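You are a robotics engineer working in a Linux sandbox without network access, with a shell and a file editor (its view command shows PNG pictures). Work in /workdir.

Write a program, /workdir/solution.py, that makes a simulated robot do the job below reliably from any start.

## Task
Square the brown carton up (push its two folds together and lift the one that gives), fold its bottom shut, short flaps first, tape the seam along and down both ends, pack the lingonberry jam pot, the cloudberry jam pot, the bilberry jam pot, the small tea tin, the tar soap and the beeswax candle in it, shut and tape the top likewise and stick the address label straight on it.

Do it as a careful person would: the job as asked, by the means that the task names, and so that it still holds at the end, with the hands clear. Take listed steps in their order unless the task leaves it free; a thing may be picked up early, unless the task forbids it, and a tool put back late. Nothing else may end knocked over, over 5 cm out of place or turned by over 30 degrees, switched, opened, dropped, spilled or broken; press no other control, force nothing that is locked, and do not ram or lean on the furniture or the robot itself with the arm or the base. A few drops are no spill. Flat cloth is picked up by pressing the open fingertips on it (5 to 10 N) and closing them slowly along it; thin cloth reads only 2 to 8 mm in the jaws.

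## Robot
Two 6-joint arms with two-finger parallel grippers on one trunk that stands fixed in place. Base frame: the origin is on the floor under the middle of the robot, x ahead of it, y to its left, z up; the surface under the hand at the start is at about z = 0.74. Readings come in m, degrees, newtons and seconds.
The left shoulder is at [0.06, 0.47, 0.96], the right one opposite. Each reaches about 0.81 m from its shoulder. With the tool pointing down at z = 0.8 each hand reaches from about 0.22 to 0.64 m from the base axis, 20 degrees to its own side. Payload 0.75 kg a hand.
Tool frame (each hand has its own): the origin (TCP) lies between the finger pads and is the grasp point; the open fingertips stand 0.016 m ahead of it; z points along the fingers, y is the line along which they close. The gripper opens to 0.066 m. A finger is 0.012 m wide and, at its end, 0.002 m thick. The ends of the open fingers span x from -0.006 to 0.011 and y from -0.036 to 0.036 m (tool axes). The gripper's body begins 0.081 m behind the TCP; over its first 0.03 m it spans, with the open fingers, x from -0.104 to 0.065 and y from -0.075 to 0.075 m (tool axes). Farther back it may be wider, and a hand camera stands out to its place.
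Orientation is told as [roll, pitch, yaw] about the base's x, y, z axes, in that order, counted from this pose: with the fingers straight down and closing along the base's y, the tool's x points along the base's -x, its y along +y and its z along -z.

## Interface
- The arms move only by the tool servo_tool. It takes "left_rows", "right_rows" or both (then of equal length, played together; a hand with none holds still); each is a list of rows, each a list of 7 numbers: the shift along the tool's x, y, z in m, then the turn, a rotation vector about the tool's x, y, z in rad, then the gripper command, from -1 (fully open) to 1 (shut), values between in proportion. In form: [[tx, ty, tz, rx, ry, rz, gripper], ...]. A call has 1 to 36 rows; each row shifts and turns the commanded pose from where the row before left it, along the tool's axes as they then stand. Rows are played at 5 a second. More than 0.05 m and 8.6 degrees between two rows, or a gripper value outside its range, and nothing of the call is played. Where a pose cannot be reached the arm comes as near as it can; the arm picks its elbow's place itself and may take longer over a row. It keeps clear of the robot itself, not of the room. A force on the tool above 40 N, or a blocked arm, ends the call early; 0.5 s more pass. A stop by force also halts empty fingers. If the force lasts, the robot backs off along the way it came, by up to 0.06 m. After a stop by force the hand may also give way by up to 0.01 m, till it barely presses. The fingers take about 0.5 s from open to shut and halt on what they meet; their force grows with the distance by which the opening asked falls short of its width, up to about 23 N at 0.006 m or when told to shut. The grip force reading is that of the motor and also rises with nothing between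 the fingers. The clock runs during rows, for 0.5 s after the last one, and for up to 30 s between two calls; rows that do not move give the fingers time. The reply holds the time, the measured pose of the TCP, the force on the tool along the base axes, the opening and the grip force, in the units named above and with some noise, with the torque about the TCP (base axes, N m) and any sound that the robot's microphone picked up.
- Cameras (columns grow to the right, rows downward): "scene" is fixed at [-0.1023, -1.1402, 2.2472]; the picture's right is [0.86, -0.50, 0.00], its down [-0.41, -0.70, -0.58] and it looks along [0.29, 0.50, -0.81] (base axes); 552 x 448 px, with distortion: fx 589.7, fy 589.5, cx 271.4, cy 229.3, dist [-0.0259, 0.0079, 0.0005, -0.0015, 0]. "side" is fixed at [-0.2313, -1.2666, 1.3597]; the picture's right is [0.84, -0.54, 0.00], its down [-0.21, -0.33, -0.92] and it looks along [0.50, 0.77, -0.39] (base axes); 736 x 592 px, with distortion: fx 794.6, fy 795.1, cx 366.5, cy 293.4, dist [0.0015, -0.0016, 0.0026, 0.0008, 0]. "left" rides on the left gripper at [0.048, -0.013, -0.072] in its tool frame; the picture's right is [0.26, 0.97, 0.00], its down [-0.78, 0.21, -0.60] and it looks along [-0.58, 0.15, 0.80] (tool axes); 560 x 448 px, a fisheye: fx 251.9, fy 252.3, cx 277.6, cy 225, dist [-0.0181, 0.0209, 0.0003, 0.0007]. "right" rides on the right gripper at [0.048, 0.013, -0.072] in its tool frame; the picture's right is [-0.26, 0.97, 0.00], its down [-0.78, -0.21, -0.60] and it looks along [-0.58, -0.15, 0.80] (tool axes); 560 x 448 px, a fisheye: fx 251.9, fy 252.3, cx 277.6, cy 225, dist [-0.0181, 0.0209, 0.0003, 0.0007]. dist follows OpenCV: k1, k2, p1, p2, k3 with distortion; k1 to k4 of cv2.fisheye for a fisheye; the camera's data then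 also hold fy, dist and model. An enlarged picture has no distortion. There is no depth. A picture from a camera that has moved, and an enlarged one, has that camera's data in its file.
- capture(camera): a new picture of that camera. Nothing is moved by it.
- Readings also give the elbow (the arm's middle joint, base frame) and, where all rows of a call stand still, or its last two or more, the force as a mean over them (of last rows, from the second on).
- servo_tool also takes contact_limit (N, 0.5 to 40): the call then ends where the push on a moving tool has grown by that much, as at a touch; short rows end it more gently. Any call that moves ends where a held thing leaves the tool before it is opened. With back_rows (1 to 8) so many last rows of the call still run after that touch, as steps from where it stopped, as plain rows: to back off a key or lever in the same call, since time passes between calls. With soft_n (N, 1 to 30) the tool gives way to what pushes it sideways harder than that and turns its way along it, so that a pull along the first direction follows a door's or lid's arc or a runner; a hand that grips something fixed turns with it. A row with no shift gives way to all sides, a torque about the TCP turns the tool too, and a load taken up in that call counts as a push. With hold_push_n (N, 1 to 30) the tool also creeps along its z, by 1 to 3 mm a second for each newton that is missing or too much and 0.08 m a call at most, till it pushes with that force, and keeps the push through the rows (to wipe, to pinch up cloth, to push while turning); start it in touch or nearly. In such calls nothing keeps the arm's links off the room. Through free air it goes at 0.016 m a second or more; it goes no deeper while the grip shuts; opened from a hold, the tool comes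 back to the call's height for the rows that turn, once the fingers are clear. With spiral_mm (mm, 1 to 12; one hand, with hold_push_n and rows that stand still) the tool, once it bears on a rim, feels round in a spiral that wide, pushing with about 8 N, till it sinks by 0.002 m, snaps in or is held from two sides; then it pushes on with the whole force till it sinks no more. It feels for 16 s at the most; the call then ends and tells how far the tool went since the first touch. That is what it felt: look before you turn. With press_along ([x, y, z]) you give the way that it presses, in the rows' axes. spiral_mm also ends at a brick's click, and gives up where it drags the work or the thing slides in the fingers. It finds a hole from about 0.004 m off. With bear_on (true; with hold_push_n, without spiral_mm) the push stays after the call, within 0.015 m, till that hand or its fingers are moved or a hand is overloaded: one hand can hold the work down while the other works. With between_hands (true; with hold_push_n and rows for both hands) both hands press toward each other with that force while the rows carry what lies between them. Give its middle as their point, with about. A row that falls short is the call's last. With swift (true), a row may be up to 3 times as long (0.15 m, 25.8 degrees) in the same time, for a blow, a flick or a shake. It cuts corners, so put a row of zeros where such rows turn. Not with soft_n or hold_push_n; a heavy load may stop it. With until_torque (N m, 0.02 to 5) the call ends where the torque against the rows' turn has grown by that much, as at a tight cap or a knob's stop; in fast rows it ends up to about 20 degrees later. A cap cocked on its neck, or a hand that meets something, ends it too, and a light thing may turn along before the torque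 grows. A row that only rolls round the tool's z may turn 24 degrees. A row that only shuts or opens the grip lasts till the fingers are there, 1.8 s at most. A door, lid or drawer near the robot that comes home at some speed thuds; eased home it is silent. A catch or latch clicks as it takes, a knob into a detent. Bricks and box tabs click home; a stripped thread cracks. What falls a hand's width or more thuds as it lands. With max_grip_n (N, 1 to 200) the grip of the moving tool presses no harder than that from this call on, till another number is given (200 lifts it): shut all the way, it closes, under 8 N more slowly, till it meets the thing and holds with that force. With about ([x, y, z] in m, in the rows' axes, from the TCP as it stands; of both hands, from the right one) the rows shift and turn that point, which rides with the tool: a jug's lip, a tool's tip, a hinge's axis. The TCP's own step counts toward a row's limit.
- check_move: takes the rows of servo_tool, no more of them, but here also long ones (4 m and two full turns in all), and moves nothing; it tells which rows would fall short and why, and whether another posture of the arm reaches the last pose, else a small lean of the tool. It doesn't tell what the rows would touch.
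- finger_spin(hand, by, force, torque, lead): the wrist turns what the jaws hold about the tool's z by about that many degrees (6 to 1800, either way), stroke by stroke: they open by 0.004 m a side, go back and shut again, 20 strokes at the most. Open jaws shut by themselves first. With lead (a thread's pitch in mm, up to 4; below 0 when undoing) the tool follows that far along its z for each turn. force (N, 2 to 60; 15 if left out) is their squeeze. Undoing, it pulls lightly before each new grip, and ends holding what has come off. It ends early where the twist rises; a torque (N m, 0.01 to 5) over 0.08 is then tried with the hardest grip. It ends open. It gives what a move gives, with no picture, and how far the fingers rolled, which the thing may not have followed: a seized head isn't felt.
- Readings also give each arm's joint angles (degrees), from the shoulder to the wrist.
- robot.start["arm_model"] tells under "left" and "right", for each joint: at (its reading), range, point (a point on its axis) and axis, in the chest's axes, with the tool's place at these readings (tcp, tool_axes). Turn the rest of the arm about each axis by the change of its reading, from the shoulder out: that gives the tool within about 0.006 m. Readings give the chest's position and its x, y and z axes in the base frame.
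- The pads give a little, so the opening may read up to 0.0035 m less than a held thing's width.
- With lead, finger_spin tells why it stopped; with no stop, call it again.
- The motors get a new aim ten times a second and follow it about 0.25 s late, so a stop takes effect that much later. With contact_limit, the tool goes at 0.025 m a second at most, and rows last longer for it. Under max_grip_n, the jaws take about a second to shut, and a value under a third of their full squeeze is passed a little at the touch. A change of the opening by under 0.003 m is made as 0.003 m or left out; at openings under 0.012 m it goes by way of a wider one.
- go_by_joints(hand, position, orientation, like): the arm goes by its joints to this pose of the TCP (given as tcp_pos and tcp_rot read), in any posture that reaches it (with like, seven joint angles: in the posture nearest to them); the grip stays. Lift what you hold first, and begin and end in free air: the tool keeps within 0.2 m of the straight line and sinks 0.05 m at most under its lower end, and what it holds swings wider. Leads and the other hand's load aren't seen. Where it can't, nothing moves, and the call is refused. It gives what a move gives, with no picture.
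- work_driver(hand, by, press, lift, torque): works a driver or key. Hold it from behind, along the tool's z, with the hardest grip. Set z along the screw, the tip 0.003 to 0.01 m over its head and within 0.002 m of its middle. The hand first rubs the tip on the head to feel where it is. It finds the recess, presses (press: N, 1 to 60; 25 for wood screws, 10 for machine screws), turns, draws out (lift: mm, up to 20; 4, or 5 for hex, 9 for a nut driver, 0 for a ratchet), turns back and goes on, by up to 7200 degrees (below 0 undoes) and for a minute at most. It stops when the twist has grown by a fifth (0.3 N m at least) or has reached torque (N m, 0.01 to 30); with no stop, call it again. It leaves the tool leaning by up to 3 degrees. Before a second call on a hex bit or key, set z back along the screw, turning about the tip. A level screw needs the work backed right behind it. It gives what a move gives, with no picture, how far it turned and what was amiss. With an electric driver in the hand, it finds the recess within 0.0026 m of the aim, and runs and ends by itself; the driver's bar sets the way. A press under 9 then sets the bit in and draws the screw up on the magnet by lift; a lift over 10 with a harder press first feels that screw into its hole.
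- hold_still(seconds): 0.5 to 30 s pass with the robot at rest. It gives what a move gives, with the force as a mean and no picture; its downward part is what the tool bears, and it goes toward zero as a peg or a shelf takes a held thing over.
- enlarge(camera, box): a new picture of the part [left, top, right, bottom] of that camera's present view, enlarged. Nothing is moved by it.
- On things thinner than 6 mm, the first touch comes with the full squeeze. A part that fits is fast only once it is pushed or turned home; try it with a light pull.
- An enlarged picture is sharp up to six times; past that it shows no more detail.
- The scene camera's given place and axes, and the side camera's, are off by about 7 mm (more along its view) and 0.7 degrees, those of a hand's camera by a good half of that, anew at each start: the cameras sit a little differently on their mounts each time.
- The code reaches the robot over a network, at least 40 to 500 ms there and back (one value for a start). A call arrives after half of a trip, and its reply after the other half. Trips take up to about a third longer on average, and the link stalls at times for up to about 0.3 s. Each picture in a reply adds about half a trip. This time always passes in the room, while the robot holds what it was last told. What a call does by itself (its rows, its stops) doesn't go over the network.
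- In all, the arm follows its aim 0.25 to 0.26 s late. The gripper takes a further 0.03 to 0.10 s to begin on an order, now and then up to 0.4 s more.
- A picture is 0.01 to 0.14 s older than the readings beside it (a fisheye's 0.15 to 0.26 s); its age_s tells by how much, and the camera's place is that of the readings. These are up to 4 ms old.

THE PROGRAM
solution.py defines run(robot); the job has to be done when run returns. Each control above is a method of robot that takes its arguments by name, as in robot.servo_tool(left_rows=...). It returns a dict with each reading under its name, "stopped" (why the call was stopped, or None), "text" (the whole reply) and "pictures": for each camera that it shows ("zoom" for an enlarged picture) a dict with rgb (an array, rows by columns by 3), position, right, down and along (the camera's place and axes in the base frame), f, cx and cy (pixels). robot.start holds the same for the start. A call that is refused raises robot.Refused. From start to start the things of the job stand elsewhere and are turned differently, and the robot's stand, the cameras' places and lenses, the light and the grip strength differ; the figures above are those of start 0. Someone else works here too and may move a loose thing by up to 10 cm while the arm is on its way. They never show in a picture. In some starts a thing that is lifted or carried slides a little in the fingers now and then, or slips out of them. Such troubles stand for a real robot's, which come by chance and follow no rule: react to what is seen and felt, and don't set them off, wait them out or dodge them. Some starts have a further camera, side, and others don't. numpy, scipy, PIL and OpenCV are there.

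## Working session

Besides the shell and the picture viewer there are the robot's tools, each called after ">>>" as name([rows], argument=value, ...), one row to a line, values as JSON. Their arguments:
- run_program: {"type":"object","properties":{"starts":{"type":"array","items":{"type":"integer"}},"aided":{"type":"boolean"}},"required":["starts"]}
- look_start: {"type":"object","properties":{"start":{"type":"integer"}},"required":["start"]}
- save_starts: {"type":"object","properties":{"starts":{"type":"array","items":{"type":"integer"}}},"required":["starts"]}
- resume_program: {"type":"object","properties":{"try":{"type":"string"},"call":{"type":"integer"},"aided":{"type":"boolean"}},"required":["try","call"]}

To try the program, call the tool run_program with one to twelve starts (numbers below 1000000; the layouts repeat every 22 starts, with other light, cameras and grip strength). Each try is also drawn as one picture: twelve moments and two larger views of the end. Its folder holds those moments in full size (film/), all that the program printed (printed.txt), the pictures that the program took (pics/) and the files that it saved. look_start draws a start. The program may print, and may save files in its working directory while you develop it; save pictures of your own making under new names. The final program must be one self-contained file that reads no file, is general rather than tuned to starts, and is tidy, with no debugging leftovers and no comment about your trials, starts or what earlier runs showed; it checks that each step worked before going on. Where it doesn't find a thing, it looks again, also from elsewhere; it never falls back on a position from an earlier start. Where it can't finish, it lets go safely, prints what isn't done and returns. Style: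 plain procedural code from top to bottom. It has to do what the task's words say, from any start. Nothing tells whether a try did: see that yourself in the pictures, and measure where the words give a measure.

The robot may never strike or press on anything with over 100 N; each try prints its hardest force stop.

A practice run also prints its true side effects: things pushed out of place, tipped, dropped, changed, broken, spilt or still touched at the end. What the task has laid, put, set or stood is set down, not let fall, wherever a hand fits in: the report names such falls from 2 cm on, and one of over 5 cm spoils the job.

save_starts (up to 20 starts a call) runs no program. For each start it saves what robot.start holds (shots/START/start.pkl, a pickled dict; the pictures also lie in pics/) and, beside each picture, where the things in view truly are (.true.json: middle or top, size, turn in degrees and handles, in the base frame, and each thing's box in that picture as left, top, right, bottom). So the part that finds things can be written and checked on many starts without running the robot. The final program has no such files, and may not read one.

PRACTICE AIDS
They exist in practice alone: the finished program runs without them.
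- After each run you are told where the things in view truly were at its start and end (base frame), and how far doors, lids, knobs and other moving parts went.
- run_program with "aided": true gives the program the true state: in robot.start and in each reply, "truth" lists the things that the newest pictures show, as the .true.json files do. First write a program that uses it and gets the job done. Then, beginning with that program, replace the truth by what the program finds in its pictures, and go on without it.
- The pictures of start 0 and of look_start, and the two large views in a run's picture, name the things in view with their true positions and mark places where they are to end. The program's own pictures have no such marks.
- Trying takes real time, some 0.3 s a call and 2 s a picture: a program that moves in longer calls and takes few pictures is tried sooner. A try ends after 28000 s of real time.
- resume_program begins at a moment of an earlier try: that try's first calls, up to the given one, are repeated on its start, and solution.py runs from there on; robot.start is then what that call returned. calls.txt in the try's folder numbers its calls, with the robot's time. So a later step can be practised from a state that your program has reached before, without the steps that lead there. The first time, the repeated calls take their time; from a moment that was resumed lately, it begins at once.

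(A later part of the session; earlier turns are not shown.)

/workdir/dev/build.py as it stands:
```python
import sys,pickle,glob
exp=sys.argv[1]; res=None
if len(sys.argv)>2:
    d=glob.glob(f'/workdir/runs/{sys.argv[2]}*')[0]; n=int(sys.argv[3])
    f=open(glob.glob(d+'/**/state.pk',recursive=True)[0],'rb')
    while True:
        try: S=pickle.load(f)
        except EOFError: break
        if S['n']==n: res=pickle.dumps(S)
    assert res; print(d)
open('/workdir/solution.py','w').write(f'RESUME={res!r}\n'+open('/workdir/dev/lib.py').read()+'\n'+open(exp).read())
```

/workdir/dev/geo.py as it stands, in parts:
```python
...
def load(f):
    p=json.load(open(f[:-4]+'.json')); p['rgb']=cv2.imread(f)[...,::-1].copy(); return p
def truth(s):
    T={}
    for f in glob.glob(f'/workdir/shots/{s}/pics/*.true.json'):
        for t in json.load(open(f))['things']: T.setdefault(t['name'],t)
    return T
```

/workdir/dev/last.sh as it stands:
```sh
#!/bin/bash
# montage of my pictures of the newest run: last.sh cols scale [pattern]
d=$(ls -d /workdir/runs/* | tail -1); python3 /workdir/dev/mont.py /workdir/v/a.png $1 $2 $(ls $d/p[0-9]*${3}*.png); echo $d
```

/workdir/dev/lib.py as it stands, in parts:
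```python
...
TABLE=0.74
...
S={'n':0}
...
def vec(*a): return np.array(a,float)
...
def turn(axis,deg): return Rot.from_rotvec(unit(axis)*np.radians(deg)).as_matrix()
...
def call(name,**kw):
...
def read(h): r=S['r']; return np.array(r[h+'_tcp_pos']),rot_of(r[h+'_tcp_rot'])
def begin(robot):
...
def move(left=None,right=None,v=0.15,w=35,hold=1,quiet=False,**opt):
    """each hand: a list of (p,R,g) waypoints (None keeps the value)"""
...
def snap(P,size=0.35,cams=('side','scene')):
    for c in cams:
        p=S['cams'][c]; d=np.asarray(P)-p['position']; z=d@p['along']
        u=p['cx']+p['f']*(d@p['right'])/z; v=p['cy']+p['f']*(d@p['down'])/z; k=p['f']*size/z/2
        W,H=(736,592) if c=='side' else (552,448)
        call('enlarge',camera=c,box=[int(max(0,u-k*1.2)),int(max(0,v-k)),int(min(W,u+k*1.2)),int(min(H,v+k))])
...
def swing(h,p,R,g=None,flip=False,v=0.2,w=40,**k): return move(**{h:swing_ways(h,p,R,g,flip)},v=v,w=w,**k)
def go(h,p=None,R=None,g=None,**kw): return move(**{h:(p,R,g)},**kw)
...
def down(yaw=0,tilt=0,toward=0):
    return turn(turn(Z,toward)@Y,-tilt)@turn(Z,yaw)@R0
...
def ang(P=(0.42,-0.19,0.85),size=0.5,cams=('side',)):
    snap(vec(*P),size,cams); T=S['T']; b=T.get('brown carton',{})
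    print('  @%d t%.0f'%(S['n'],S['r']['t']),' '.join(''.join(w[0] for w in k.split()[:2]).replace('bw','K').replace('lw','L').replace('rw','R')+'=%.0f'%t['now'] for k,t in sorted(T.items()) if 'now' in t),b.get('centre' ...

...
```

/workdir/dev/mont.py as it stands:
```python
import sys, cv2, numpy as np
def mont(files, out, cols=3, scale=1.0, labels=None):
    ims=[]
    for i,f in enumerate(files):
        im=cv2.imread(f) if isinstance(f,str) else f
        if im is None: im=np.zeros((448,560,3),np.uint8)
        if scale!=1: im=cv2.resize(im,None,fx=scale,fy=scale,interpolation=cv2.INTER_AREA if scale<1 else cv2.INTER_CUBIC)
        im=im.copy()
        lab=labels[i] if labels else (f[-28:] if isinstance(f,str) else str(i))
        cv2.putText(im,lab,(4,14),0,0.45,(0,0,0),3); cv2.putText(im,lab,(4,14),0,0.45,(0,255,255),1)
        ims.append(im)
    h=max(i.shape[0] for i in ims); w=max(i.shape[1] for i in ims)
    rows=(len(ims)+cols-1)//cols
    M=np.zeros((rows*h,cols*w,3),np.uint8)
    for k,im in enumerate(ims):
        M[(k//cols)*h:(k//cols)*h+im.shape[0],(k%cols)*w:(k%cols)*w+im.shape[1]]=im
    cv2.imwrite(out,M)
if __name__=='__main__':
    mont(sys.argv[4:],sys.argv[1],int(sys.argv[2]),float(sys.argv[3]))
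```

```bash
cd /workdir && cat > dev/e.py <<'E'
def fold(H,n,a,lift=0.,d=None,g=1.,r=0.06,pitch=None):
    t=np.radians(a); d=np.degrees(np.arctan2(n[1],n[0])) if d is None else d
    pit=np.interp(a,[55,90,110],[8,32,45]) if pitch is None else pitch
    R=down(d+180,90-pit,d); u=np.cos(t)*Z+np.sin(t)*n; m=np.sin(t)*Z-np.cos(t)*n
    over=np.interp(a,[55,75],[0.018,0.]); rr=np.interp(a,[70,90],[0.075,r]); s=np.radians(21-pit)
    tip=H+rr*u+over*(np.cos(s)*n+np.sin(s)*Z)+0.002*np.sin(t)*m+lift*Z
    return tip-0.016*R[:,2]+0.006*R[:,0],R,g
def run(robot):
    begin(robot)
    T=S['T']; print({k:(t['pivot'],t['axis']) for k,t in T.items() if 'bottom' in k})
    c=vec(0.405,-0.11,TABLE); ex=turn(Z,-82)@X; ey=np.cross(Z,ex); P=c+0.17*Z
    H=c-0.0765*ey+0.172*Z
    move(left=[(S['left'][0]+0.08*Z+0.03*Y,),(S['left'][0]+0.1*Z+0.15*Y,)],right=[(S['right'][0]+0.08*Z-0.03*Y,),(S['right'][0]+0.1*Z-0.1*Y,)])
    f=lambda a,l:fold(H,ey,a,l,d=35)
    swing('right',*f(0,0.06))
    go('right',*f(0,0.015)); ang(P)
    for aa in ((0,10,20),(30,40),(50,60),(70,80,90)):
        move(right=[f(a,-0.007) for a in aa],v=0.03); ang(P)
    move(right=[f(80,0),f(60,0),f(45,0.03)],v=0.05); ang(P)
E
python3 dev/build.py dev/e.py 028 132 && python3 dev/dry.py
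```

```text
/workdir/runs/028_start11
{'left bottom flap': ([0.39, -0.003, 0.908], [0.98, 0.17, 0.0]), 'right bottom flap': ([0.419, -0.215, 0.908], [-0.98, -0.17, 0.0]), 'front bottom flap': ([0.329, -0.123, 0.912], [-0.14, 0.99, 0.0]), 'back bottom flap': ([0.48, -0.096, 0.912], [0.14, -0.99, 0.0])}
dry ok 141
```

>>> resume_program(try="028_start11", call=132, aided=true)

```text
start 11: the program ran to its end; ended at 264 s after 15 calls; force stops 1, the hardest at 55 N; side effects: none; picture: runs/029_start11/film.png
truly, at the start (base frame, m): brown carton middle [0.463, -0.125, 0.742], turned -96.0 degrees; lingonberry jam pot middle [0.582, 0.04, 0.771], turned -177.0 degrees; brown carton inside top [0.422, -0.121, 0.818], turned -96.0 degrees; cloudberry jam pot middle [0.36, 0.078, 0.771], turned 178.0 degrees; bilberry jam pot middle [0.352, 0.171, 0.771], turned 70.0 degrees; small tea tin middle [0.45, 0.185, 0.774], turned -1.0 degrees; tar soap middle [0.494, 0.282, 0.753], turned -86.0 degrees; beeswax candle middle [0.452, 0.042, 0.769], turned -46.0 degrees; address label middle [0.625, 0.159, 0.815], turned -93.0 degrees; brown carton left bottom flap middle [0.384, -0.087, 0.748], turned to 0.0 degrees (shut 90.0, open 0.0); brown carton front bottom flap middle [0.378, -0.117, 0.742], turned to 0.0 degrees (shut 90.0, open 0.0); brown carton left wall middle [0.466, -0.095, 0.748], turned to 2.0 degrees (shut 90.0, open 0.0); brown carton back bottom flap middle [0.363, -0.266, 0.751], turned to 0.0 degrees (shut 90.0, open 0.0); brown carton right bottom flap middle [0.364, -0.296, 0.744], turned to -0.0 degrees (shut 90.0, open 0.0); brown carton back wall middle [0.449, -0.274, 0.751], turned to 178.0 degrees (shut 90.0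, open 0.0); brown carton right wall middle [0.446, -0.304, 0.744], turned to 2.0 degrees (shut 90.0, open 0.0)
truly, at the end (base frame, m): brown carton middle [0.382, -0.105, 0.864], turned -78.0 degrees; lingonberry jam pot middle [0.592, 0.039, 0.771], turned 179.0 degrees; cloudberry jam pot middle [0.418, 0.371, 0.771], turned 176.0 degrees; bilberry jam pot middle [0.352, 0.171, 0.771], turned 70.0 degrees; small tea tin middle [0.45, 0.185, 0.774], turned -1.0 degrees; tar soap middle [0.494, 0.282, 0.753], turned -86.0 degrees; beeswax candle middle [0.331, 0.297, 0.769], turned -47.0 degrees; address label middle [0.625, 0.159, 0.815], turned -93.0 degrees; brown carton front bottom flap middle [0.381, -0.106, 0.95], turned to -1.0 degrees (shut 90.0, open 0.0); brown carton right bottom flap middle [0.474, -0.167, 0.929], turned to 56.6 degrees (shut 90.0, open 0.0); brown carton left bottom flap middle [0.442, -0.023, 0.925], turned to 63.8 degrees (shut 90.0, open 0.0); brown carton back bottom flap middle [0.535, -0.081, 0.95], turned to -1.4 degrees (shut 90.0, open 0.0); brown carton right wall middle [0.479, -0.198, 0.864], turned to 87.3 degrees (shut 90.0, open 0.0); brown carton left wall middle [0.437, 0.011, 0.864], turned to 87.3 degrees (shut 90.0, open 0.0); brown carton back wall middle [0.534, -0.082, 0.864], turned to 92.7 degrees (shut 90.0, open 0.0); brown carton front top flap middle [0.377, -0.106, 0.778], turned to -7.6 degrees (shut 90.0, open 0.0)
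truly, parts that move: brown carton left bottom flap turns from 90 (shut) to 0 (open) degrees: 0 at the start, 0 to 108.1 on the way, 63.8 at the end; brown carton front bottom flap turns from 90 (shut) to 0 (open) degrees: 0 at the start, -2.7 to 5.3 on the way, -1 at the end; brown carton left wall turns from 90 (shut) to 0 (open) degrees: 2 at the start, 2 to 92.4 on the way, 87.3 at the end; brown carton back bottom flap turns from 90 (shut) to 0 (open) degrees: 0 at the start, -1.5 to 0 on the way, -1.4 at the end; brown carton right bottom flap turns from 90 (shut) to 0 (open) degrees: -0 at the start, -0 to 102.4 on the way, 56.6 at the end; brown carton back wall turns from 90 (shut) to 0 (open) degrees: 178 at the start, 87.5 to 178 on the way, 92.7 at the end; brown carton right wall turns from 90 (shut) to 0 (open) degrees: 2 at the start, 2 to 92.5 on the way, 87.3 at the end; brown carton left top flap turns from 90 (shut) to 0 (open) degrees: 0.1 at the start, 0.1 to 0.1 on the way, 0.1 at the end
{'left bottom flap': ([0.39, -0.003, 0.908], [0.98, 0.17, 0.0]), 'right bottom flap': ([0.419, -0.215, 0.908], [-0.98, -0.17, 0.0]), 'front bottom flap': ([0.329, -0.123, 0.912], [-0.14, 0.99, 0.0]), 'back bottom flap': ([0.48, -0.096, 0.912], [0.14, -0.99, 0.0])}
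[133] l p [0.402 0.084 1.081] e [  4  -4 -13] [0.9 1.1 0.4] F [10 -6 -2] gap 0.0325 j [ 30   9 107  98  54  65]
[133] r p [ 0.406 -0.265  1.087] e [-1  1 -7] [0.2 0.9 0.3] F [ 2  0 -5] gap 0.0325 j [  1   7 110  81  90  64]
[135] r p [ 0.331 -0.132  1.056] e [-3 -5 -3] [-0.1 -0.6  0.2] F [-3 -6  0] gap 0.0 j [  64   -9  137 -132   40  -37]
[136] r p [ 0.333 -0.128  1.017] e [-2 -2  2] [ 0.3 -0.8  0.3] F [1 2 4] gap 0.0 j [  64   -2  139 -139   47  -27]
  @137 t251 bb=-1 K=88 fb=-1 lb=64 L=92 rb=57 R=92 [0.329, -0.123, 0.864] -82.0 90
[138] r p [ 0.354 -0.122  0.996] e [-5  1  9] [ 0.2 -2.   1.1] F [-6 -5  7] gap 0.0 j [  60    4  138 -148   50  -20]
  @139 t254 bb=-1 K=90 fb=5 lb=64 L=90 rb=57 R=90 [0.34, -0.119, 0.864] -80.0 90
[140] r p [ 0.378 -0.117  0.996] e [-3  3 20] [ 0.6 -3.6  1.2] F [-8 -7 18] gap 0.0 j [  56    8  134 -153   50  -18]
  @141 t256 bb=-1 K=90 fb=5 lb=64 L=90 rb=57 R=90 [0.363, -0.114, 0.863] -80.0 91
[142] r p [ 0.393 -0.112  0.993] e [-1  6 38] [ 2.1 -6.   1.1] F [-11 -11  26] gap 0.0 j [  55   10  132 -155   49  -17]
  @143 t258 bb=-1 K=90 fb=5 lb=64 L=90 rb=57 R=90 [0.378, -0.109, 0.861] -80.0 90
  !! ['stopped in row 9 (right hand): the force on the tool passed its limit at 55 N (the readings are from after the stop); the commanded pose is now the measured one']
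[144] r p [ 0.396 -0.108  0.992] e [0 0 0] [0. 0. 0.] F [2 2 4] gap 0.0 j [  54    5  127 -140   30  -32]
  @145 t260 bb=-1 K=91 fb=2 lb=64 L=89 rb=57 R=89 [0.381, -0.105, 0.864] -79.0 90
[146] r p [ 0.388 -0.119  1.   ] e [ 2  1 -8] [-0.9  0.2  0. ] F [ 5  6 -6] gap 0.0 j [  55    6  132 -150   43  -21]
  @147 t264 bb=-1 K=93 fb=-1 lb=64 L=87 rb=57 R=87 [0.382, -0.105, 0.864] -78.0 90
```

```bash
cd /workdir
ls v pics runs/003_start0 runs/004_start0 runs/005_start11 runs/006_start11; python3 - <<'E'
import json
t=json.load(open('/workdir/shots/11/pics/000_scene.true.json')) if False else None
import glob; print(glob.glob('/workdir/shots/11/**',recursive=True))
import sys; sys.path.insert(0,'/workdir/dev'); import geo
for s in (0,11):
    T=geo.truth(s)
    for k,v in T.items():
        if 'gun' in k or 'tape' in k or 'feed' in k or 'label' in k: print(s,k,v)
E
```

```text
pics:

runs/003_start0:
calls.txt
film
film.png
pics
printed.txt
solution.py

runs/004_start0:
calls.txt
film
film.png
pics
printed.txt
solution.py

runs/005_start11:
calls.txt
film
film.png
pics
printed.txt
solution.py
state.pk

runs/006_start11:
calls.txt
film
film.png
p018_right.json
p018_right.png
p020_right.json
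p020_right.png
p022_right.json
p022_right.png
p023_right.json
p023_right.png
p025_right.json
p025_right.png
p026_right.json
p026_right.png
p028_right.json
p028_right.png
p029_right.json
p029_right.png
p031_scene.json
p031_scene.png
pics
printed.txt
solution.py
state.pk

v:
a.png
b.png
['/workdir/shots/11/', '/workdir/shots/11/start.pkl', '/workdir/shots/11/pics', '/workdir/shots/11/pics/000_scene.png', '/workdir/shots/11/pics/000_left.json', '/workdir/shots/11/pics/000_left.png', '/workdir/shots/11/pics/000_side.true.json', '/workdir/shots/11/pics/000_scene.json', '/workdir/shots/11/pics/000_scene.true.json', '/workdir/shots/11/pics/000_right.true.json', '/workdir/shots/11/pics/000_right.png', '/workdir/shots/11/pics/000_left.true.json', '/workdir/shots/11/pics/000_side.json', '/workdir/shots/11/pics/000_right.json', '/workdir/shots/11/pics/000_side.png']
0 address label {'name': 'address label', 'centre': [0.599, -0.046, 0.815], 'size': [0.076, 0.114, 0.0], 'yaw': -94.0, 'tilt': 0, 'foot_top_z': [0.814, 0.816], 'box': [354, 244, 425, 265]}
11 address label {'name': 'address label', 'centre': [0.625, 0.159, 0.815], 'size': [0.076, 0.114, 0.0], 'yaw': -93.0, 'tilt': 0, 'foot_top_z': [0.814, 0.816], 'box': [325, 238, 405, 259]}
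```

```bash
cd /workdir && ls runs/003_start0/pics runs/004_start0/pics runs/005_start11/pics; cat runs/006_start11/printed.txt | cut -c1-400 | tail -40; python3 dev/mont.py v/a.png 3 0.8 runs/006_start11/p0*.png
```

```text
runs/003_start0/pics:
000_left.json
000_left.png
000_right.json
000_right.png
000_scene.json
000_scene.png
000_side.json
000_side.png
001_zoom.json
001_zoom.png
002_zoom.json
002_zoom.png
003_zoom.json
003_zoom.png
004_zoom.json
004_zoom.png
005_zoom.json
005_zoom.png

runs/004_start0/pics:
000_left.json
000_left.png
000_right.json
000_right.png
000_scene.json
000_scene.png
000_side.json
000_side.png
017_right.json
017_right.png

runs/005_start11/pics:
000_left.json
000_left.png
000_right.json
000_right.png
000_scene.json
000_scene.png
000_side.json
000_side.png
002_right.json
002_right.png
005_right.json
005_right.png
006_zoom.json
006_zoom.png
008_zoom.json
008_zoom.png
009_zoom.json
009_zoom.png
010_zoom.json
010_zoom.png
012_zoom.json
012_zoom.png
015_zoom.json
015_zoom.png
017_zoom.json
017_zoom.png
[16] r p [ 0.447 -0.496  0.938] e [ -3   4 -12] [ 0.9  1.6 -0.2] F [ 2  0 -6] gap 0.066 j [ -4  10 100   1  71  -4]
[17] r p [ 0.498 -0.527  0.946] e [-2  3 -3] [ 0.9  0.2 -0.2] F [-11   1  -3] gap 0.066 j [-8 19 86  1 75 -8]
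[19] r p [ 0.598 -0.546  0.897] e [-2  5 -3] [ 0.9  0.4 -0.1] F [-16   2  -1] gap 0.066 j [-8 43 55  1 83 -8]
  !! ['right hand out of reach, approached as far as the arm can: row 3 (row 3: joint 2 at its end (1 is at the shoulder); short by 0.006 m and 6.0 degrees)']
[21] r p [ 0.606 -0.547  0.892] e [-19   8   0] [ -5.7 -19.    1.8] F [-10   2   1] gap 0.066 j [ -9  64  17   3 111  -8]
[24] r p [ 0.639 -0.469  0.863] e [-11   5   1] [ -5.8 -19.2   2. ] F [6 0 2] gap 0.066 j [  4  61  29 -12  94  58]
[27] r p [ 0.589 -0.5    0.826] e [ -5   1 -24] [ -5.8 -17.7   1.6] F [13  0 -5] gap 0.066 j [ -1  32  92 -11  35  42]
[30] r p [ 0.366 -0.397  0.882] e [-35   3 -98] [ -6.  -19.4   1.6] F [ 8  2 -4] gap 0.066 j [ 21  -6 136 -22  35  36]
    {'right bottom flap': -0.0, 'right wall': 2.0, 'back bottom flap': 0.0, 'back wall': 178.0, 'right top flap': -0.0, 'back top flap': 0.0} {'brown carton': ([0.463, -0.125, 0.742], -96.0, 0), 'inside': ([0.422, -0.121, 0.818], -96.0, None), 'red tape gun': ([0.505, -0.51, 0.769], -11.0, 0)}
```

View /workdir/v/a.png

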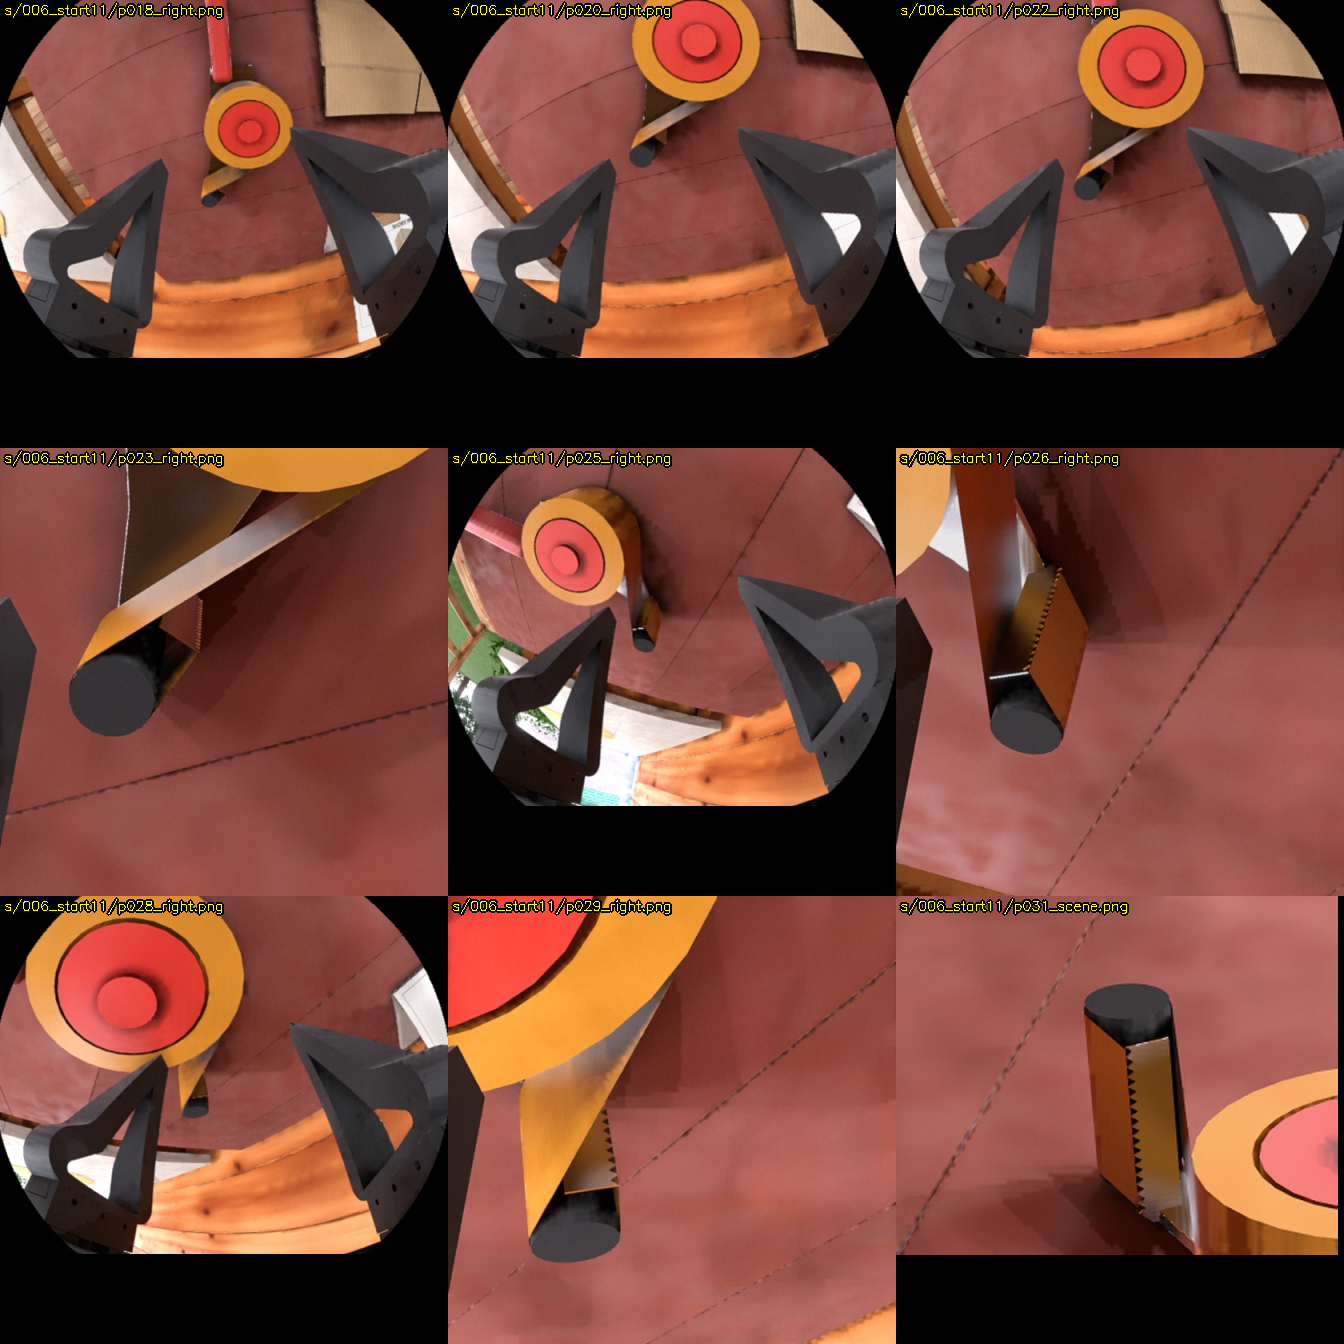

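```bash
cd /workdir && cat >> dev/lib.py <<'E'

GP=vec(-0.05,-0.0175,0.); GR=down(0,28,0); ROLLER=vec(0.1415,-0.0505,0.)
def gunpose(c,t,lean,g=1.):
    a=np.radians(lean); gx=-Z*np.cos(a)-t*np.sin(a); gy=-t*np.cos(a)+Z*np.sin(a); G=np.c_[gx,gy,np.cross(gx,gy)]
    return c+G@(GP-ROLLER),G@GR,g
def gun():
    t=S['T'].get('red tape gun'); p,R=read('right'); G=R@GR.T
    print('   gun',t and {k:t[k] for k in t if k not in('name','box')},'exp',(p-G@GP).round(3), 'roller',(p+G@(ROLLER-GP)).round(3))
E
cat > dev/e.py <<'E'
def run(robot):
    begin(robot)
    c=vec(0.505,-0.51,0.769); G=turn(Z,-11); p=c+G@GP-0.004*Z; R=G@GR
    go('right',p+0.08*Z,R,v=0.2); go('right',p+0.04*Z); e=p+0.04*Z-read('right')[0]; go('right',p+e,v=0.08)
    go('right',g=1.,hold=5); snap(c,0.4,['side']); gun()
    go('right',p+0.1*Z,v=0.05); snap(c+0.08*Z,0.4,['side']); gun(); call('capture',camera='right')
    q=vec(0.52,-0.42,TABLE+0.012); t=-X
    go('right',p+0.2*Z)
    swing('right',*gunpose(q+0.06*Z,t,20),w=30); snap(q+0.15*Z,0.5); gun(); call('capture',camera='right')
    go('right',*gunpose(q+0.015*Z,t,20),v=0.04); gun()
    go('right',*gunpose(q-0.002*Z,t,20),v=0.02); snap(q+0.05*Z,0.25,['side']); gun()
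    for k in (1,2,3):
        go('right',*gunpose(q-0.002*Z+0.04*k*t,t,20),v=0.04); snap(q+0.05*Z+0.06*t,0.3,['side']); gun()
    call('capture',camera='right')
    q=q+0.12*t
    for l in (0,-20,-40,-50,-60):
        move(right=[gunpose(q-0.002*Z,t,l+10),gunpose(q-0.002*Z,t,l)],v=0.06); snap(q+0.05*Z,0.3,['side']); gun()
    go('right',*gunpose(q+0.05*Z,t,-60),v=0.04); snap(q+0.05*Z,0.3); gun()
E
python3 dev/build.py dev/e.py && V=1 python3 dev/dry.py 11 | grep -v gun
```

```text
[1] r p [ 0.453 -0.518  0.845] e [0 0 0] [-0. -0.  0.] F [0 0 1] gap 0.066 j [ -6   9 130 -11  13  15]
[2] r p [ 0.453 -0.518  0.805] e [0 0 0] [ 0. -0. -0.] F [0 0 1] gap 0.066 j [ -6  16 131 -26   6  31]
[3] r p [ 0.453 -0.518  0.765] e [0 0 0] [ 0. -0. -0.] F [0 0 1] gap 0.066 j [  -6   23  131 -134    3  139]
[4] r p [ 0.453 -0.518  0.765] e [0 0 0] [ 0. -0. -0.] F [0 0 1] gap 0.066 j [  -6   23  131 -134    3  139]
[6] r p [ 0.453 -0.518  0.865] e [0 0 0] [ 0. -0. -0.] F [0 0 1] gap 0.066 j [ -6   6 129  -8  18  13]
[9] r p [ 0.453 -0.518  0.965] e [0 0 0] [ 0. -0. -0.] F [0 0 1] gap 0.066 j [ -6  -6 120  -4  38   8]
[10] r p [ 0.486 -0.42   1.003] e [0 0 0] [ 0. -0.  0.] F [0 0 1] gap 0.066 j [-18  17 100  63  84  40]
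[14] r p [ 0.486 -0.42   0.958] e [0 0 0] [-0. -0.  0.] F [0 0 1] gap 0.066 j [-18  22 103  64  81  33]
[15] r p [ 0.486 -0.42   0.941] e [0 0 0] [-0. -0.  0.] F [0 0 1] gap 0.066 j [-18  24 104  65  80  31]
[17] r p [ 0.446 -0.42   0.941] e [0 0 0] [-0. -0.  0.] F [0 0 1] gap 0.066 j [-20  18 113  64  80  27]
[19] r p [ 0.406 -0.42   0.941] e [0 0 0] [-0. -0.  0.] F [0 0 1] gap 0.066 j [-22  13 122  63  80  23]
[21] r p [ 0.366 -0.42   0.941] e [0 0 0] [-0. -0.  0.] F [0 0 1] gap 0.066 j [-25   7 130  62  80  19]
[24] r p [ 0.433 -0.42   0.942] e [0 0 0] [-0. -0.  0.] F [0 0 1] gap 0.066 j [-19  20 108  57  86  48]
[26] r p [ 0.497 -0.42   0.919] e [0 0 0] [-0. -0.  0.] F [0 0 1] gap 0.066 j [-15  37  84  55  96  73]
[28] r p [ 0.548 -0.42   0.875] e [0 0 0] [0. 0. 0.] F [0 0 1] gap 0.066 j [-13  59  54  57 108  99]
   BAD track right reach 0.563..0.596 min [-12  58  32  56 108  98] max [-12  73  54  60 115 115]
dry ABORT at 29
[]
[('run', 191), ('move', 43), ('track', 164)]
```

```bash
cd /workdir && sed -i 's/q=vec(0.52,-0.42,TABLE+0.012)/q=vec(0.47,-0.44,TABLE+0.012)/' dev/e.py && python3 dev/build.py dev/e.py && python3 dev/dry.py 11 | grep -v gun
```

```text
   BAD track right reach 0.552..0.581 min [-15  60  44  53 110 100] max [-14  71  59  57 116 113]
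dry ABORT at 31
[]
[('run', 191), ('move', 43), ('track', 164)]
```

>>> run_program(starts=[11], aided=true)

```text
start 11: the program ran to its end; ended at 34 s after 31 calls; force stops 0; side effects: parcel gun is still touched; picture: runs/030_start11/film.png
truly, at the start (base frame, m): brown carton middle [0.463, -0.125, 0.742], turned -96.0 degrees; lingonberry jam pot middle [0.582, 0.04, 0.771], turned -177.0 degrees; brown carton inside top [0.422, -0.121, 0.818], turned -96.0 degrees; cloudberry jam pot middle [0.36, 0.078, 0.771], turned 178.0 degrees; bilberry jam pot middle [0.352, 0.171, 0.771], turned 70.0 degrees; small tea tin middle [0.45, 0.185, 0.774], turned -1.0 degrees; tar soap middle [0.494, 0.282, 0.753], turned -86.0 degrees; beeswax candle middle [0.452, 0.042, 0.769], turned -46.0 degrees; address label middle [0.625, 0.159, 0.815], turned -93.0 degrees; brown carton left bottom flap middle [0.384, -0.087, 0.748], turned to 0.0 degrees (shut 90.0, open 0.0); brown carton front bottom flap middle [0.378, -0.117, 0.742], turned to 0.0 degrees (shut 90.0, open 0.0); brown carton left wall middle [0.466, -0.095, 0.748], turned to 2.0 degrees (shut 90.0, open 0.0); brown carton back bottom flap middle [0.363, -0.266, 0.751], turned to 0.0 degrees (shut 90.0, open 0.0); brown carton right bottom flap middle [0.364, -0.296, 0.744], turned to -0.0 degrees (shut 90.0, open 0.0); brown carton back wall middle [0.449, -0.274, 0.751], turned to 178.0 degrees (shut 90.0, open 0.0); brown carton right wall middle [0.446, -0.304, 0.744], turned to 2.0 degrees (shut 90.0, open 0.0)
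truly, at the end (base frame, m): brown carton middle [0.465, -0.124, 0.745], turned -96.0 degrees; lingonberry jam pot middle [0.582, 0.04, 0.771], turned -177.0 degrees; brown carton inside top [0.423, -0.122, 0.822], turned -96.0 degrees; cloudberry jam pot middle [0.36, 0.078, 0.771], turned 178.0 degrees; bilberry jam pot middle [0.352, 0.171, 0.771], turned 70.0 degrees; small tea tin middle [0.45, 0.185, 0.774], turned -1.0 degrees; tar soap middle [0.494, 0.282, 0.753], turned -86.0 degrees; beeswax candle middle [0.452, 0.042, 0.769], turned -46.0 degrees; address label middle [0.625, 0.159, 0.815], turned -93.0 degrees; red tape gun middle [0.495, -0.419, 0.826], turned 156.0 degrees; brown carton right top flap middle [0.527, -0.312, 0.742], turned to 0.0 degrees (shut 90.0, open 0.0); brown carton back top flap middle [0.534, -0.283, 0.749], turned to 0.0 degrees (shut 90.0, open 0.0); brown carton right wall middle [0.445, -0.304, 0.742], turned to 2.0 degrees (shut 90.0, open 0.0); brown carton back wall middle [0.448, -0.274, 0.749], turned to 178.0 degrees (shut 90.0, open 0.0); brown carton right bottom flap middle [0.363, -0.294, 0.742], turned to 0.1 degrees (shut 90.0, open 0.0); brown carton back bottom flap middle [0.363, -0.264, 0.749], turned to 0.3 degrees (shut 90.0, open 0.0)
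truly, parts that move: brown carton left bottom flap turns from 90 (shut) to 0 (open) degrees: 0 at the start, 0 to 0 on the way, 0 at the end; brown carton front bottom flap turns from 90 (shut) to 0 (open) degrees: 0 at the start, 0 to 0 on the way, 0 at the end; brown carton left wall turns from 90 (shut) to 0 (open) degrees: 2 at the start, 2 to 2 on the way, 2 at the end; brown carton back bottom flap turns from 90 (shut) to 0 (open) degrees: 0 at the start, 0 to 0.3 on the way, 0.3 at the end; brown carton right bottom flap turns from 90 (shut) to 0 (open) degrees: -0 at the start, -0 to 0.1 on the way, 0.1 at the end; brown carton back wall turns from 90 (shut) to 0 (open) degrees: 178 at the start, 178 to 178 on the way, 178 at the end; brown carton right wall turns from 90 (shut) to 0 (open) degrees: 2 at the start, 2 to 2 on the way, 2 at the end; brown carton right top flap turns from 90 (shut) to 0 (open) degrees: -0 at the start, -0 to -0 on the way, 0 at the end
5 -0.44   0.901] roller [ 0.464 -0.44   0.751]
[17] r p [ 0.396 -0.44   0.94 ] e [ 1  0 -1] [ 0.5 -0.4  0.3] F [ 8 -3  1] gap 0.0217 j [-26  13 122  61  82  21]
   gun {'centre': [0.428, -0.409, 0.906], 'size': [0.307, 0.125, 0.058], 'yaw': 49.0, 'tilt': 110, 'foot_top_z': [0.74, 1.072], 'handles': [[0.383, -0.443, 0.982]]} exp [ 0.43 -0.44  0.9 ] roller [ 0.432 -0.438  0.749]
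[19] r p [ 0.355 -0.442  0.94 ] e [ 0 -2 -1] [ 0.2 -0.2 -0.1] F [ 7 -5  0] gap 0.0217 j [-30   8 130  59  83  17]
   gun {'centre': [0.388, -0.411, 0.905], 'size': [0.307, 0.125, 0.058], 'yaw': 49.0, 'tilt': 110, 'foot_top_z': [0.739, 1.071], 'handles': [[0.343, -0.444, 0.982]]} exp [ 0.389 -0.442  0.899] roller [ 0.39  -0.441  0.749]
[21] r p [ 0.314 -0.441  0.936] e [-1 -1 -5] [-0.   1.   0.2] F [ 7 -2 -6] gap 0.0217 j [-33   3 137  56  84  15]
   gun {'centre': [0.346, -0.41, 0.901], 'size': [0.307, 0.125, 0.058], 'yaw': 50.0, 'tilt': 109, 'foot_top_z': [0.736, 1.067], 'handles': [[0.303, -0.443, 0.979]]} exp [ 0.347 -0.441  0.895] roller [ 0.345 -0.441  0.745]
[24] r p [ 0.378 -0.442  0.936] e [-5 -2 -5] [-0.5  0.9  0.1] F [-7  4 -2] gap 0.0217 j [-25  14 118  53  87  42]
   gun {'centre': [0.394, -0.413, 0.892], 'size': [0.307, 0.125, 0.058], 'yaw': 96.0, 'tilt': 109, 'foot_top_z': [0.735, 1.048], 'handles': [[0.38, -0.444, 0.981]]} exp [ 0.395 -0.443  0.886] roller [ 0.342 -0.444  0.745]
[26] r p [ 0.441 -0.441  0.913] e [-6 -1 -6] [-0.6  0.5  0.3] F [-8  3 -2] gap 0.0217 j [-19  31  98  51  94  66]
   gun {'centre': [0.44, -0.413, 0.866], 'size': [0.307, 0.125, 0.058], 'yaw': 138.0, 'tilt': 108, 'foot_top_z': [0.699, 1.033], 'handles': [[0.457, -0.443, 0.954]]} exp [ 0.44  -0.442  0.86 ] roller [ 0.343 -0.443  0.745]
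[28] r p [ 0.494 -0.444  0.873] e [-4 -4 -2] [-0.5  0.9 -0.1] F [-11   3   5] gap 0.0217 j [-17  49  74  51 105  89]
   gun {'centre': [0.476, -0.417, 0.83], 'size': [0.307, 0.125, 0.058], 'yaw': 154.0, 'tilt': 104, 'foot_top_z': [0.674, 0.987], 'handles': [[0.523, -0.446, 0.907]]} exp [ 0.475 -0.444  0.824] roller [ 0.344 -0.445  0.75 ]
[30] r p [ 0.521 -0.446  0.863] e [ 3 -6 15] [ 0.6  0.6 -1.9] F [-5  0 21] gap 0.022 j [-16  59  60  56 111 103]
   gun {'centre': [0.495, -0.419, 0.826], 'size': [0.307, 0.125, 0.058], 'yaw': 156.0, 'tilt': 102, 'foot_top_z': [0.685, 0.966], 'handles': [[0.556, -0.45, 0.891]]} exp [ 0.494 -0.445  0.818] roller [ 0.352 -0.44   0.767]
   BAD track right reach 0.552..0.581 min [-15  60  44  53 110 100] max [-14  71  59  57 116 113]
```

```bash
cd /workdir && head -22 runs/030_start11/printed.txt | cut -c1-260; dev/last.sh 4 0.55
```

```text
[1] r p [ 0.454 -0.514  0.848] e [1 3 3] [ 0.9 -0.1  0.3] F [0 0 4] gap 0.066 j [ -6   8 130  -7  14  12]
[2] r p [ 0.455 -0.515  0.809] e [3 3 4] [ 0.8 -0.3 -0.2] F [1 0 4] gap 0.066 j [ -6  15 131 -18   6  23]
  !! ["right hand out of reach, approached as far as the arm can: row 2 (row 2: the arm can't take that pose from this posture; short by 0.004 m and 0.0 degrees)"]
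[3] r p [ 0.454 -0.514  0.784] e [0 0 0] [0. 0. 0.] F [1 2 2] gap 0.066 j [ -6  20 131 -37   2  43]
[4] r p [ 0.454 -0.514  0.783] e [0 0 0] [-0.1 -0.2  0.8] F [2 2 2] gap 0.0217 j [ -6  20 131 -39   1  43]
   gun {'centre': [0.505, -0.508, 0.769], 'size': [0.307, 0.125, 0.058], 'yaw': -12.0, 'tilt': 0, 'foot_top_z': [0.74, 0.798], 'handles': [[0.41, -0.506, 0.769]]} exp [ 0.506 -0.506  0.784] roller [ 0.636 -0.581  0.782]
[6] r p [ 0.442 -0.516  0.848] e [-11   1 -17] [0.1 2.6 1. ] F [  2   1 -13] gap 0.0217 j [ -7   7 130  -2  18   5]
   gun {'centre': [0.49, -0.507, 0.818], 'size': [0.307, 0.125, 0.058], 'yaw': -10.0, 'tilt': 20, 'foot_top_z': [0.737, 0.899], 'handles': [[0.4, -0.508, 0.85]]} exp [ 0.494 -0.508  0.846] roller [ 0.624 -0.583  0.838]
[9] r p [ 0.445 -0.518  0.947] e [ -8   0 -18] [0.1 2.7 0.9] F [  3   0 -12] gap 0.0217 j [ -7  -4 122  -1  38   4]
[10] r p [ 0.43  -0.44   0.995] e [-6  0 -8] [-0.9  1.7  0.5] F [-8  4 -3] gap 0.0217 j [-23  11 110  60  87  35]
   gun {'centre': [0.46, -0.41, 0.957], 'size': [0.307, 0.125, 0.058], 'yaw': 51.0, 'tilt': 108, 'foot_top_z': [0.791, 1.123], 'handles': [[0.418, -0.441, 1.037]]} exp [ 0.462 -0.44   0.953] roller [ 0.459 -0.442  0.803]
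[14] r p [ 0.432 -0.441  0.954] e [-4 -1 -4] [-0.7  1.4  0.4] F [ 0 -1  0] gap 0.0217 j [-23  16 113  60  83  29]
   gun {'centre': [0.462, -0.41, 0.917], 'size': [0.307, 0.125, 0.058], 'yaw': 51.0, 'tilt': 108, 'foot_top_z': [0.751, 1.083], 'handles': [[0.42, -0.442, 0.996]]} exp [ 0.464 -0.441  0.912] roller [ 0.461 -0.443  0.762]
[15] r p [ 0.432 -0.44   0.942] e [-4  0  1] [-0.1  0.8  0.3] F [ 1 -1  6] gap 0.0217 j [-23  17 114  62  82  26]
   gun {'centre': [0.463, -0.409, 0.907], 'size': [0.307, 0.125, 0.058], 'yaw': 50.0, 'tilt': 109, 'foot_top_z': [0.741, 1.072], 'handles': [[0.42, -0.442, 0.984]]} exp [ 0.465 -0.44   0.901] roller [ 0.464 -0.44   0.751]
[17] r p [ 0.396 -0.44   0.94 ] e [ 1  0 -1] [ 0.5 -0.4  0.3] F [ 8 -3  1] gap 0.0217 j [-26  13 122  61  82  21]
   gun {'centre': [0.428, -0.409, 0.906], 'size': [0.307, 0.125, 0.058], 'yaw': 49.0, 'tilt': 110, 'foot_top_z': [0.74, 1.072], 'handles': [[0.383, -0.443, 0.982]]} exp [ 0.43 -0.44  0.9 ] roller [ 0.432 -0.438  0.749]
[19] r p [ 0.355 -0.442  0.94 ] e [ 0 -2 -1] [ 0.2 -0.2 -0.1] F [ 7 -5  0] gap 0.0217 j [-30   8 130  59  83  17]
   gun {'centre': [0.388, -0.411, 0.905], 'size': [0.307, 0.125, 0.058], 'yaw': 49.0, 'tilt': 110, 'foot_top_z': [0.739, 1.071], 'handles': [[0.343, -0.444, 0.982]]} exp [ 0.389 -0.442  0.899] roller [ 0.39  -0.441  0.749]
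[21] r p [ 0.314 -0.441  0.936] e [-1 -1 -5] [-0.   1.   0.2] F [ 7 -2 -6] gap 0.0217 j [-33   3 137  56  84  15]
   gun {'centre': [0.346, -0.41, 0.901], 'size': [0.307, 0.125, 0.058], 'yaw': 50.0, 'tilt': 109, 'foot_top_z': [0.736, 1.067], 'handles': [[0.303, -0.443, 0.979]]} exp [ 0.347 -0.441  0.895] roller [ 0.345 -0.441  0.745]
[24] r p [ 0.378 -0.442  0.936] e [-5 -2 -5] [-0.5  0.9  0.1] F [-7  4 -2] gap 0.0217 j [-25  14 118  53  87  42]
/workdir/runs/030_start11
```

View /workdir/v/a.png

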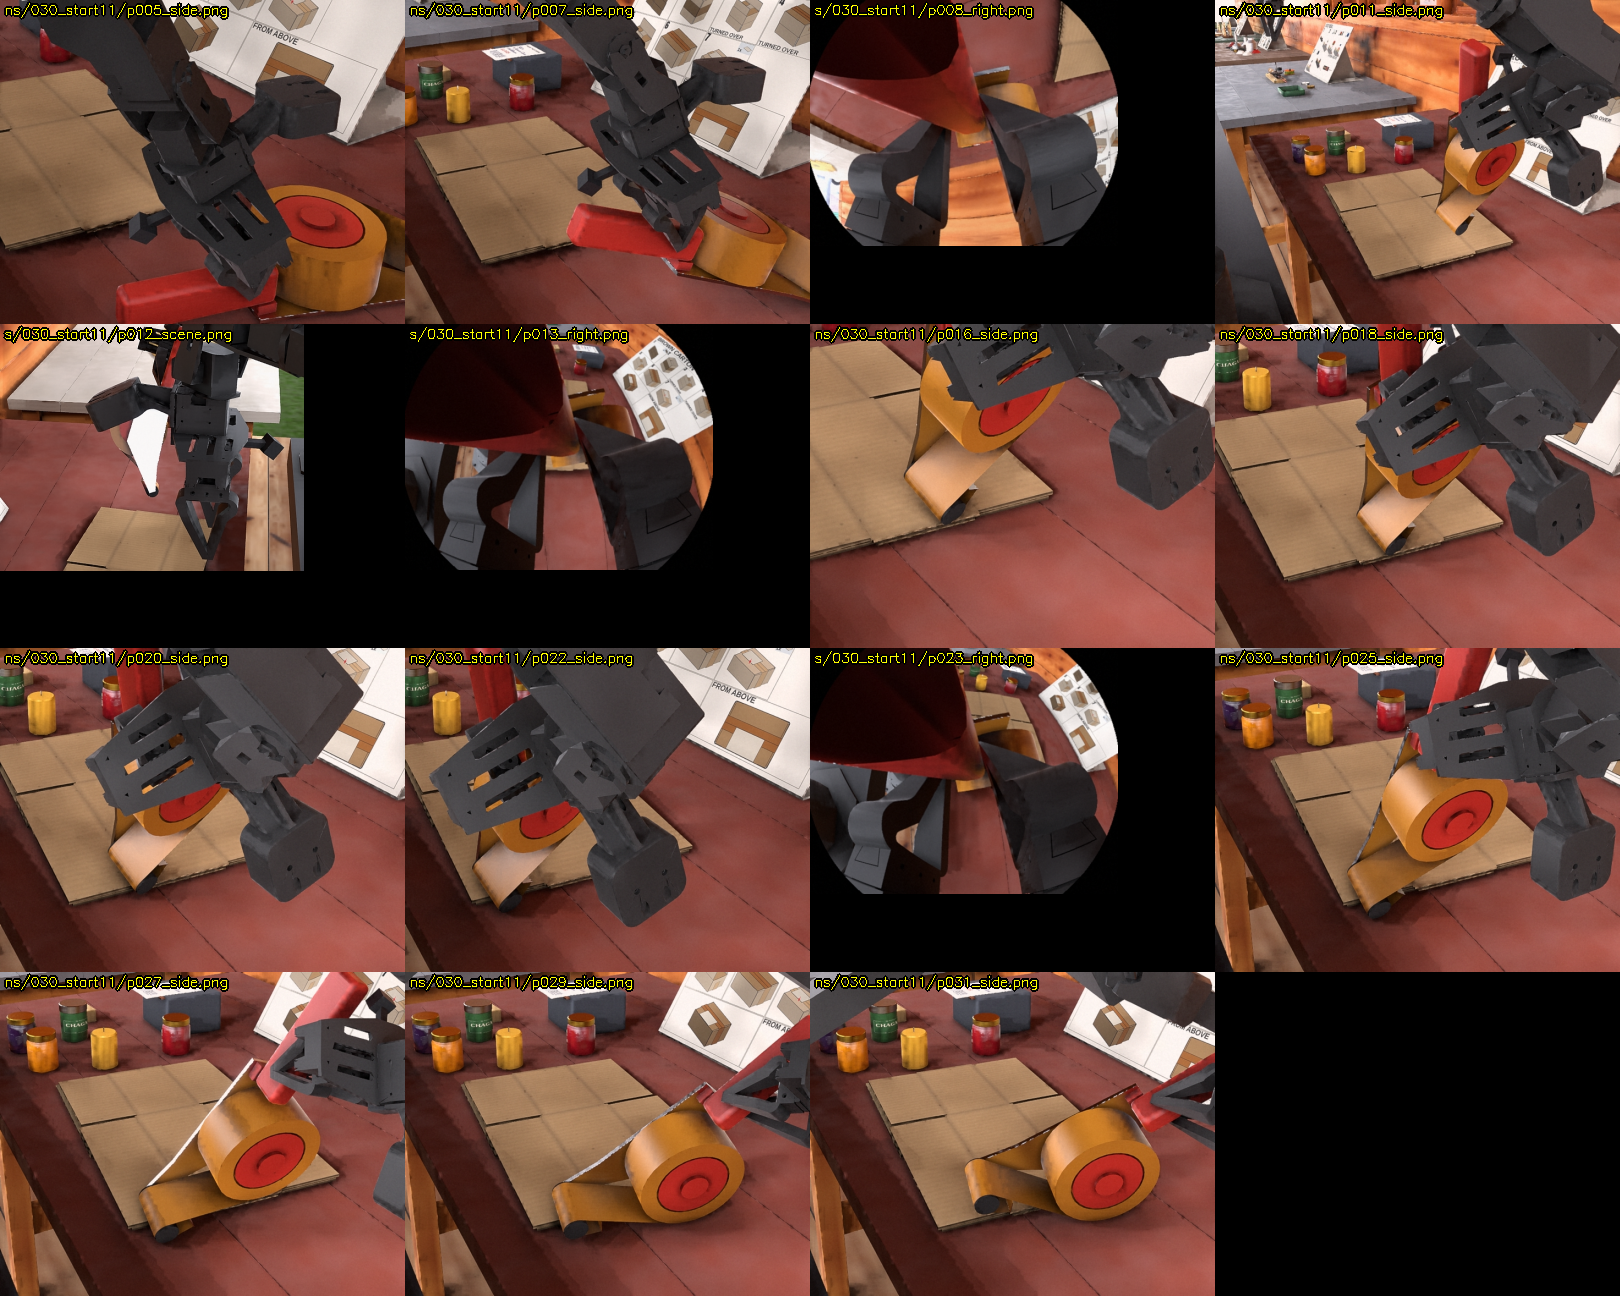

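```bash
cd /workdir
sed -i 's/^GP=vec(-0.05,-0.0175,0.); GR=down(0,28,0)/GP=vec(-0.054,-0.0175,-0.008); GR=down(0,12,0)/' dev/lib.py
python3 - <<'E'
s=open('/workdir/dev/lib.py').read()
i=s.index('def gun():')
s=s[:i]+'''def gun():
    t=S['T'].get('red tape gun'); p,R=read('right'); G=R@GR.T
    print('   gun',t and (((np.array(t['centre'])-(p-G@GP))*1000).round(),t['yaw'],t['tilt']),'roller',(p+G@(ROLLER-GP)).round(3),[k for k in S['T'] if 'tape' in k and 'gun' not in k])
'''
open('/workdir/dev/lib.py','w').write(s)
E
cat > dev/e.py <<'E'
def run(robot):
    begin(robot)
    c=vec(0.505,-0.51,0.769); G=turn(Z,-11); p=c+G@GP; R=G@GR
    go('right',p+0.08*Z,R,v=0.2); go('right',p+0.04*Z); e=p+0.04*Z-read('right')[0]; go('right',p+e,v=0.08)
    go('right',g=1.,hold=5); snap(c,0.4,['side']); gun()
    go('right',p+0.1*Z,v=0.05); snap(c+0.08*Z,0.4,['side']); gun()
    q=vec(0.52,-0.31,0.753+0.012); t=-X
    go('right',p+0.2*Z)
    swing('right',*gunpose(q+0.06*Z,t,20),w=30); snap(q+0.15*Z,0.5); gun()
    L=vec(0.42,-0.12,0.753+0.016); RL=down(-60,40,-60)
    go('left',L+0.06*Z,RL,1.); go('left',L-0.012*Z,v=0.05)
    go('right',*gunpose(q+0.015*Z,t,20),v=0.04); gun()
    go('right',*gunpose(q-0.008*Z,t,20),v=0.02); snap(q+0.05*Z,0.25,['side']); gun()
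    for k in (1,2,3):
        go('right',*gunpose(q-0.008*Z+0.04*k*t,t,20),v=0.04); snap(q+0.03*Z+0.06*t,0.3,['side']); gun()
    call('capture',camera='right')
    q=q+0.12*t
    go('right',*gunpose(q+0.05*Z,t,20),v=0.04); snap(q+0.05*Z,0.3); gun()
    for l in (0,-20,-40):
        move(right=[gunpose(q+0.05*Z,t,l+10),gunpose(q+0.05*Z,t,l)],v=0.06); snap(q+0.05*Z,0.3,['side']); gun()
    go('right',*gunpose(q+0.08*Z+0.04*t,t,-40),v=0.04); snap(q+0.05*Z,0.3); gun()
E
python3 dev/build.py dev/e.py && python3 dev/dry.py 11 | grep -v gun
```

```text
dry ok 35
```

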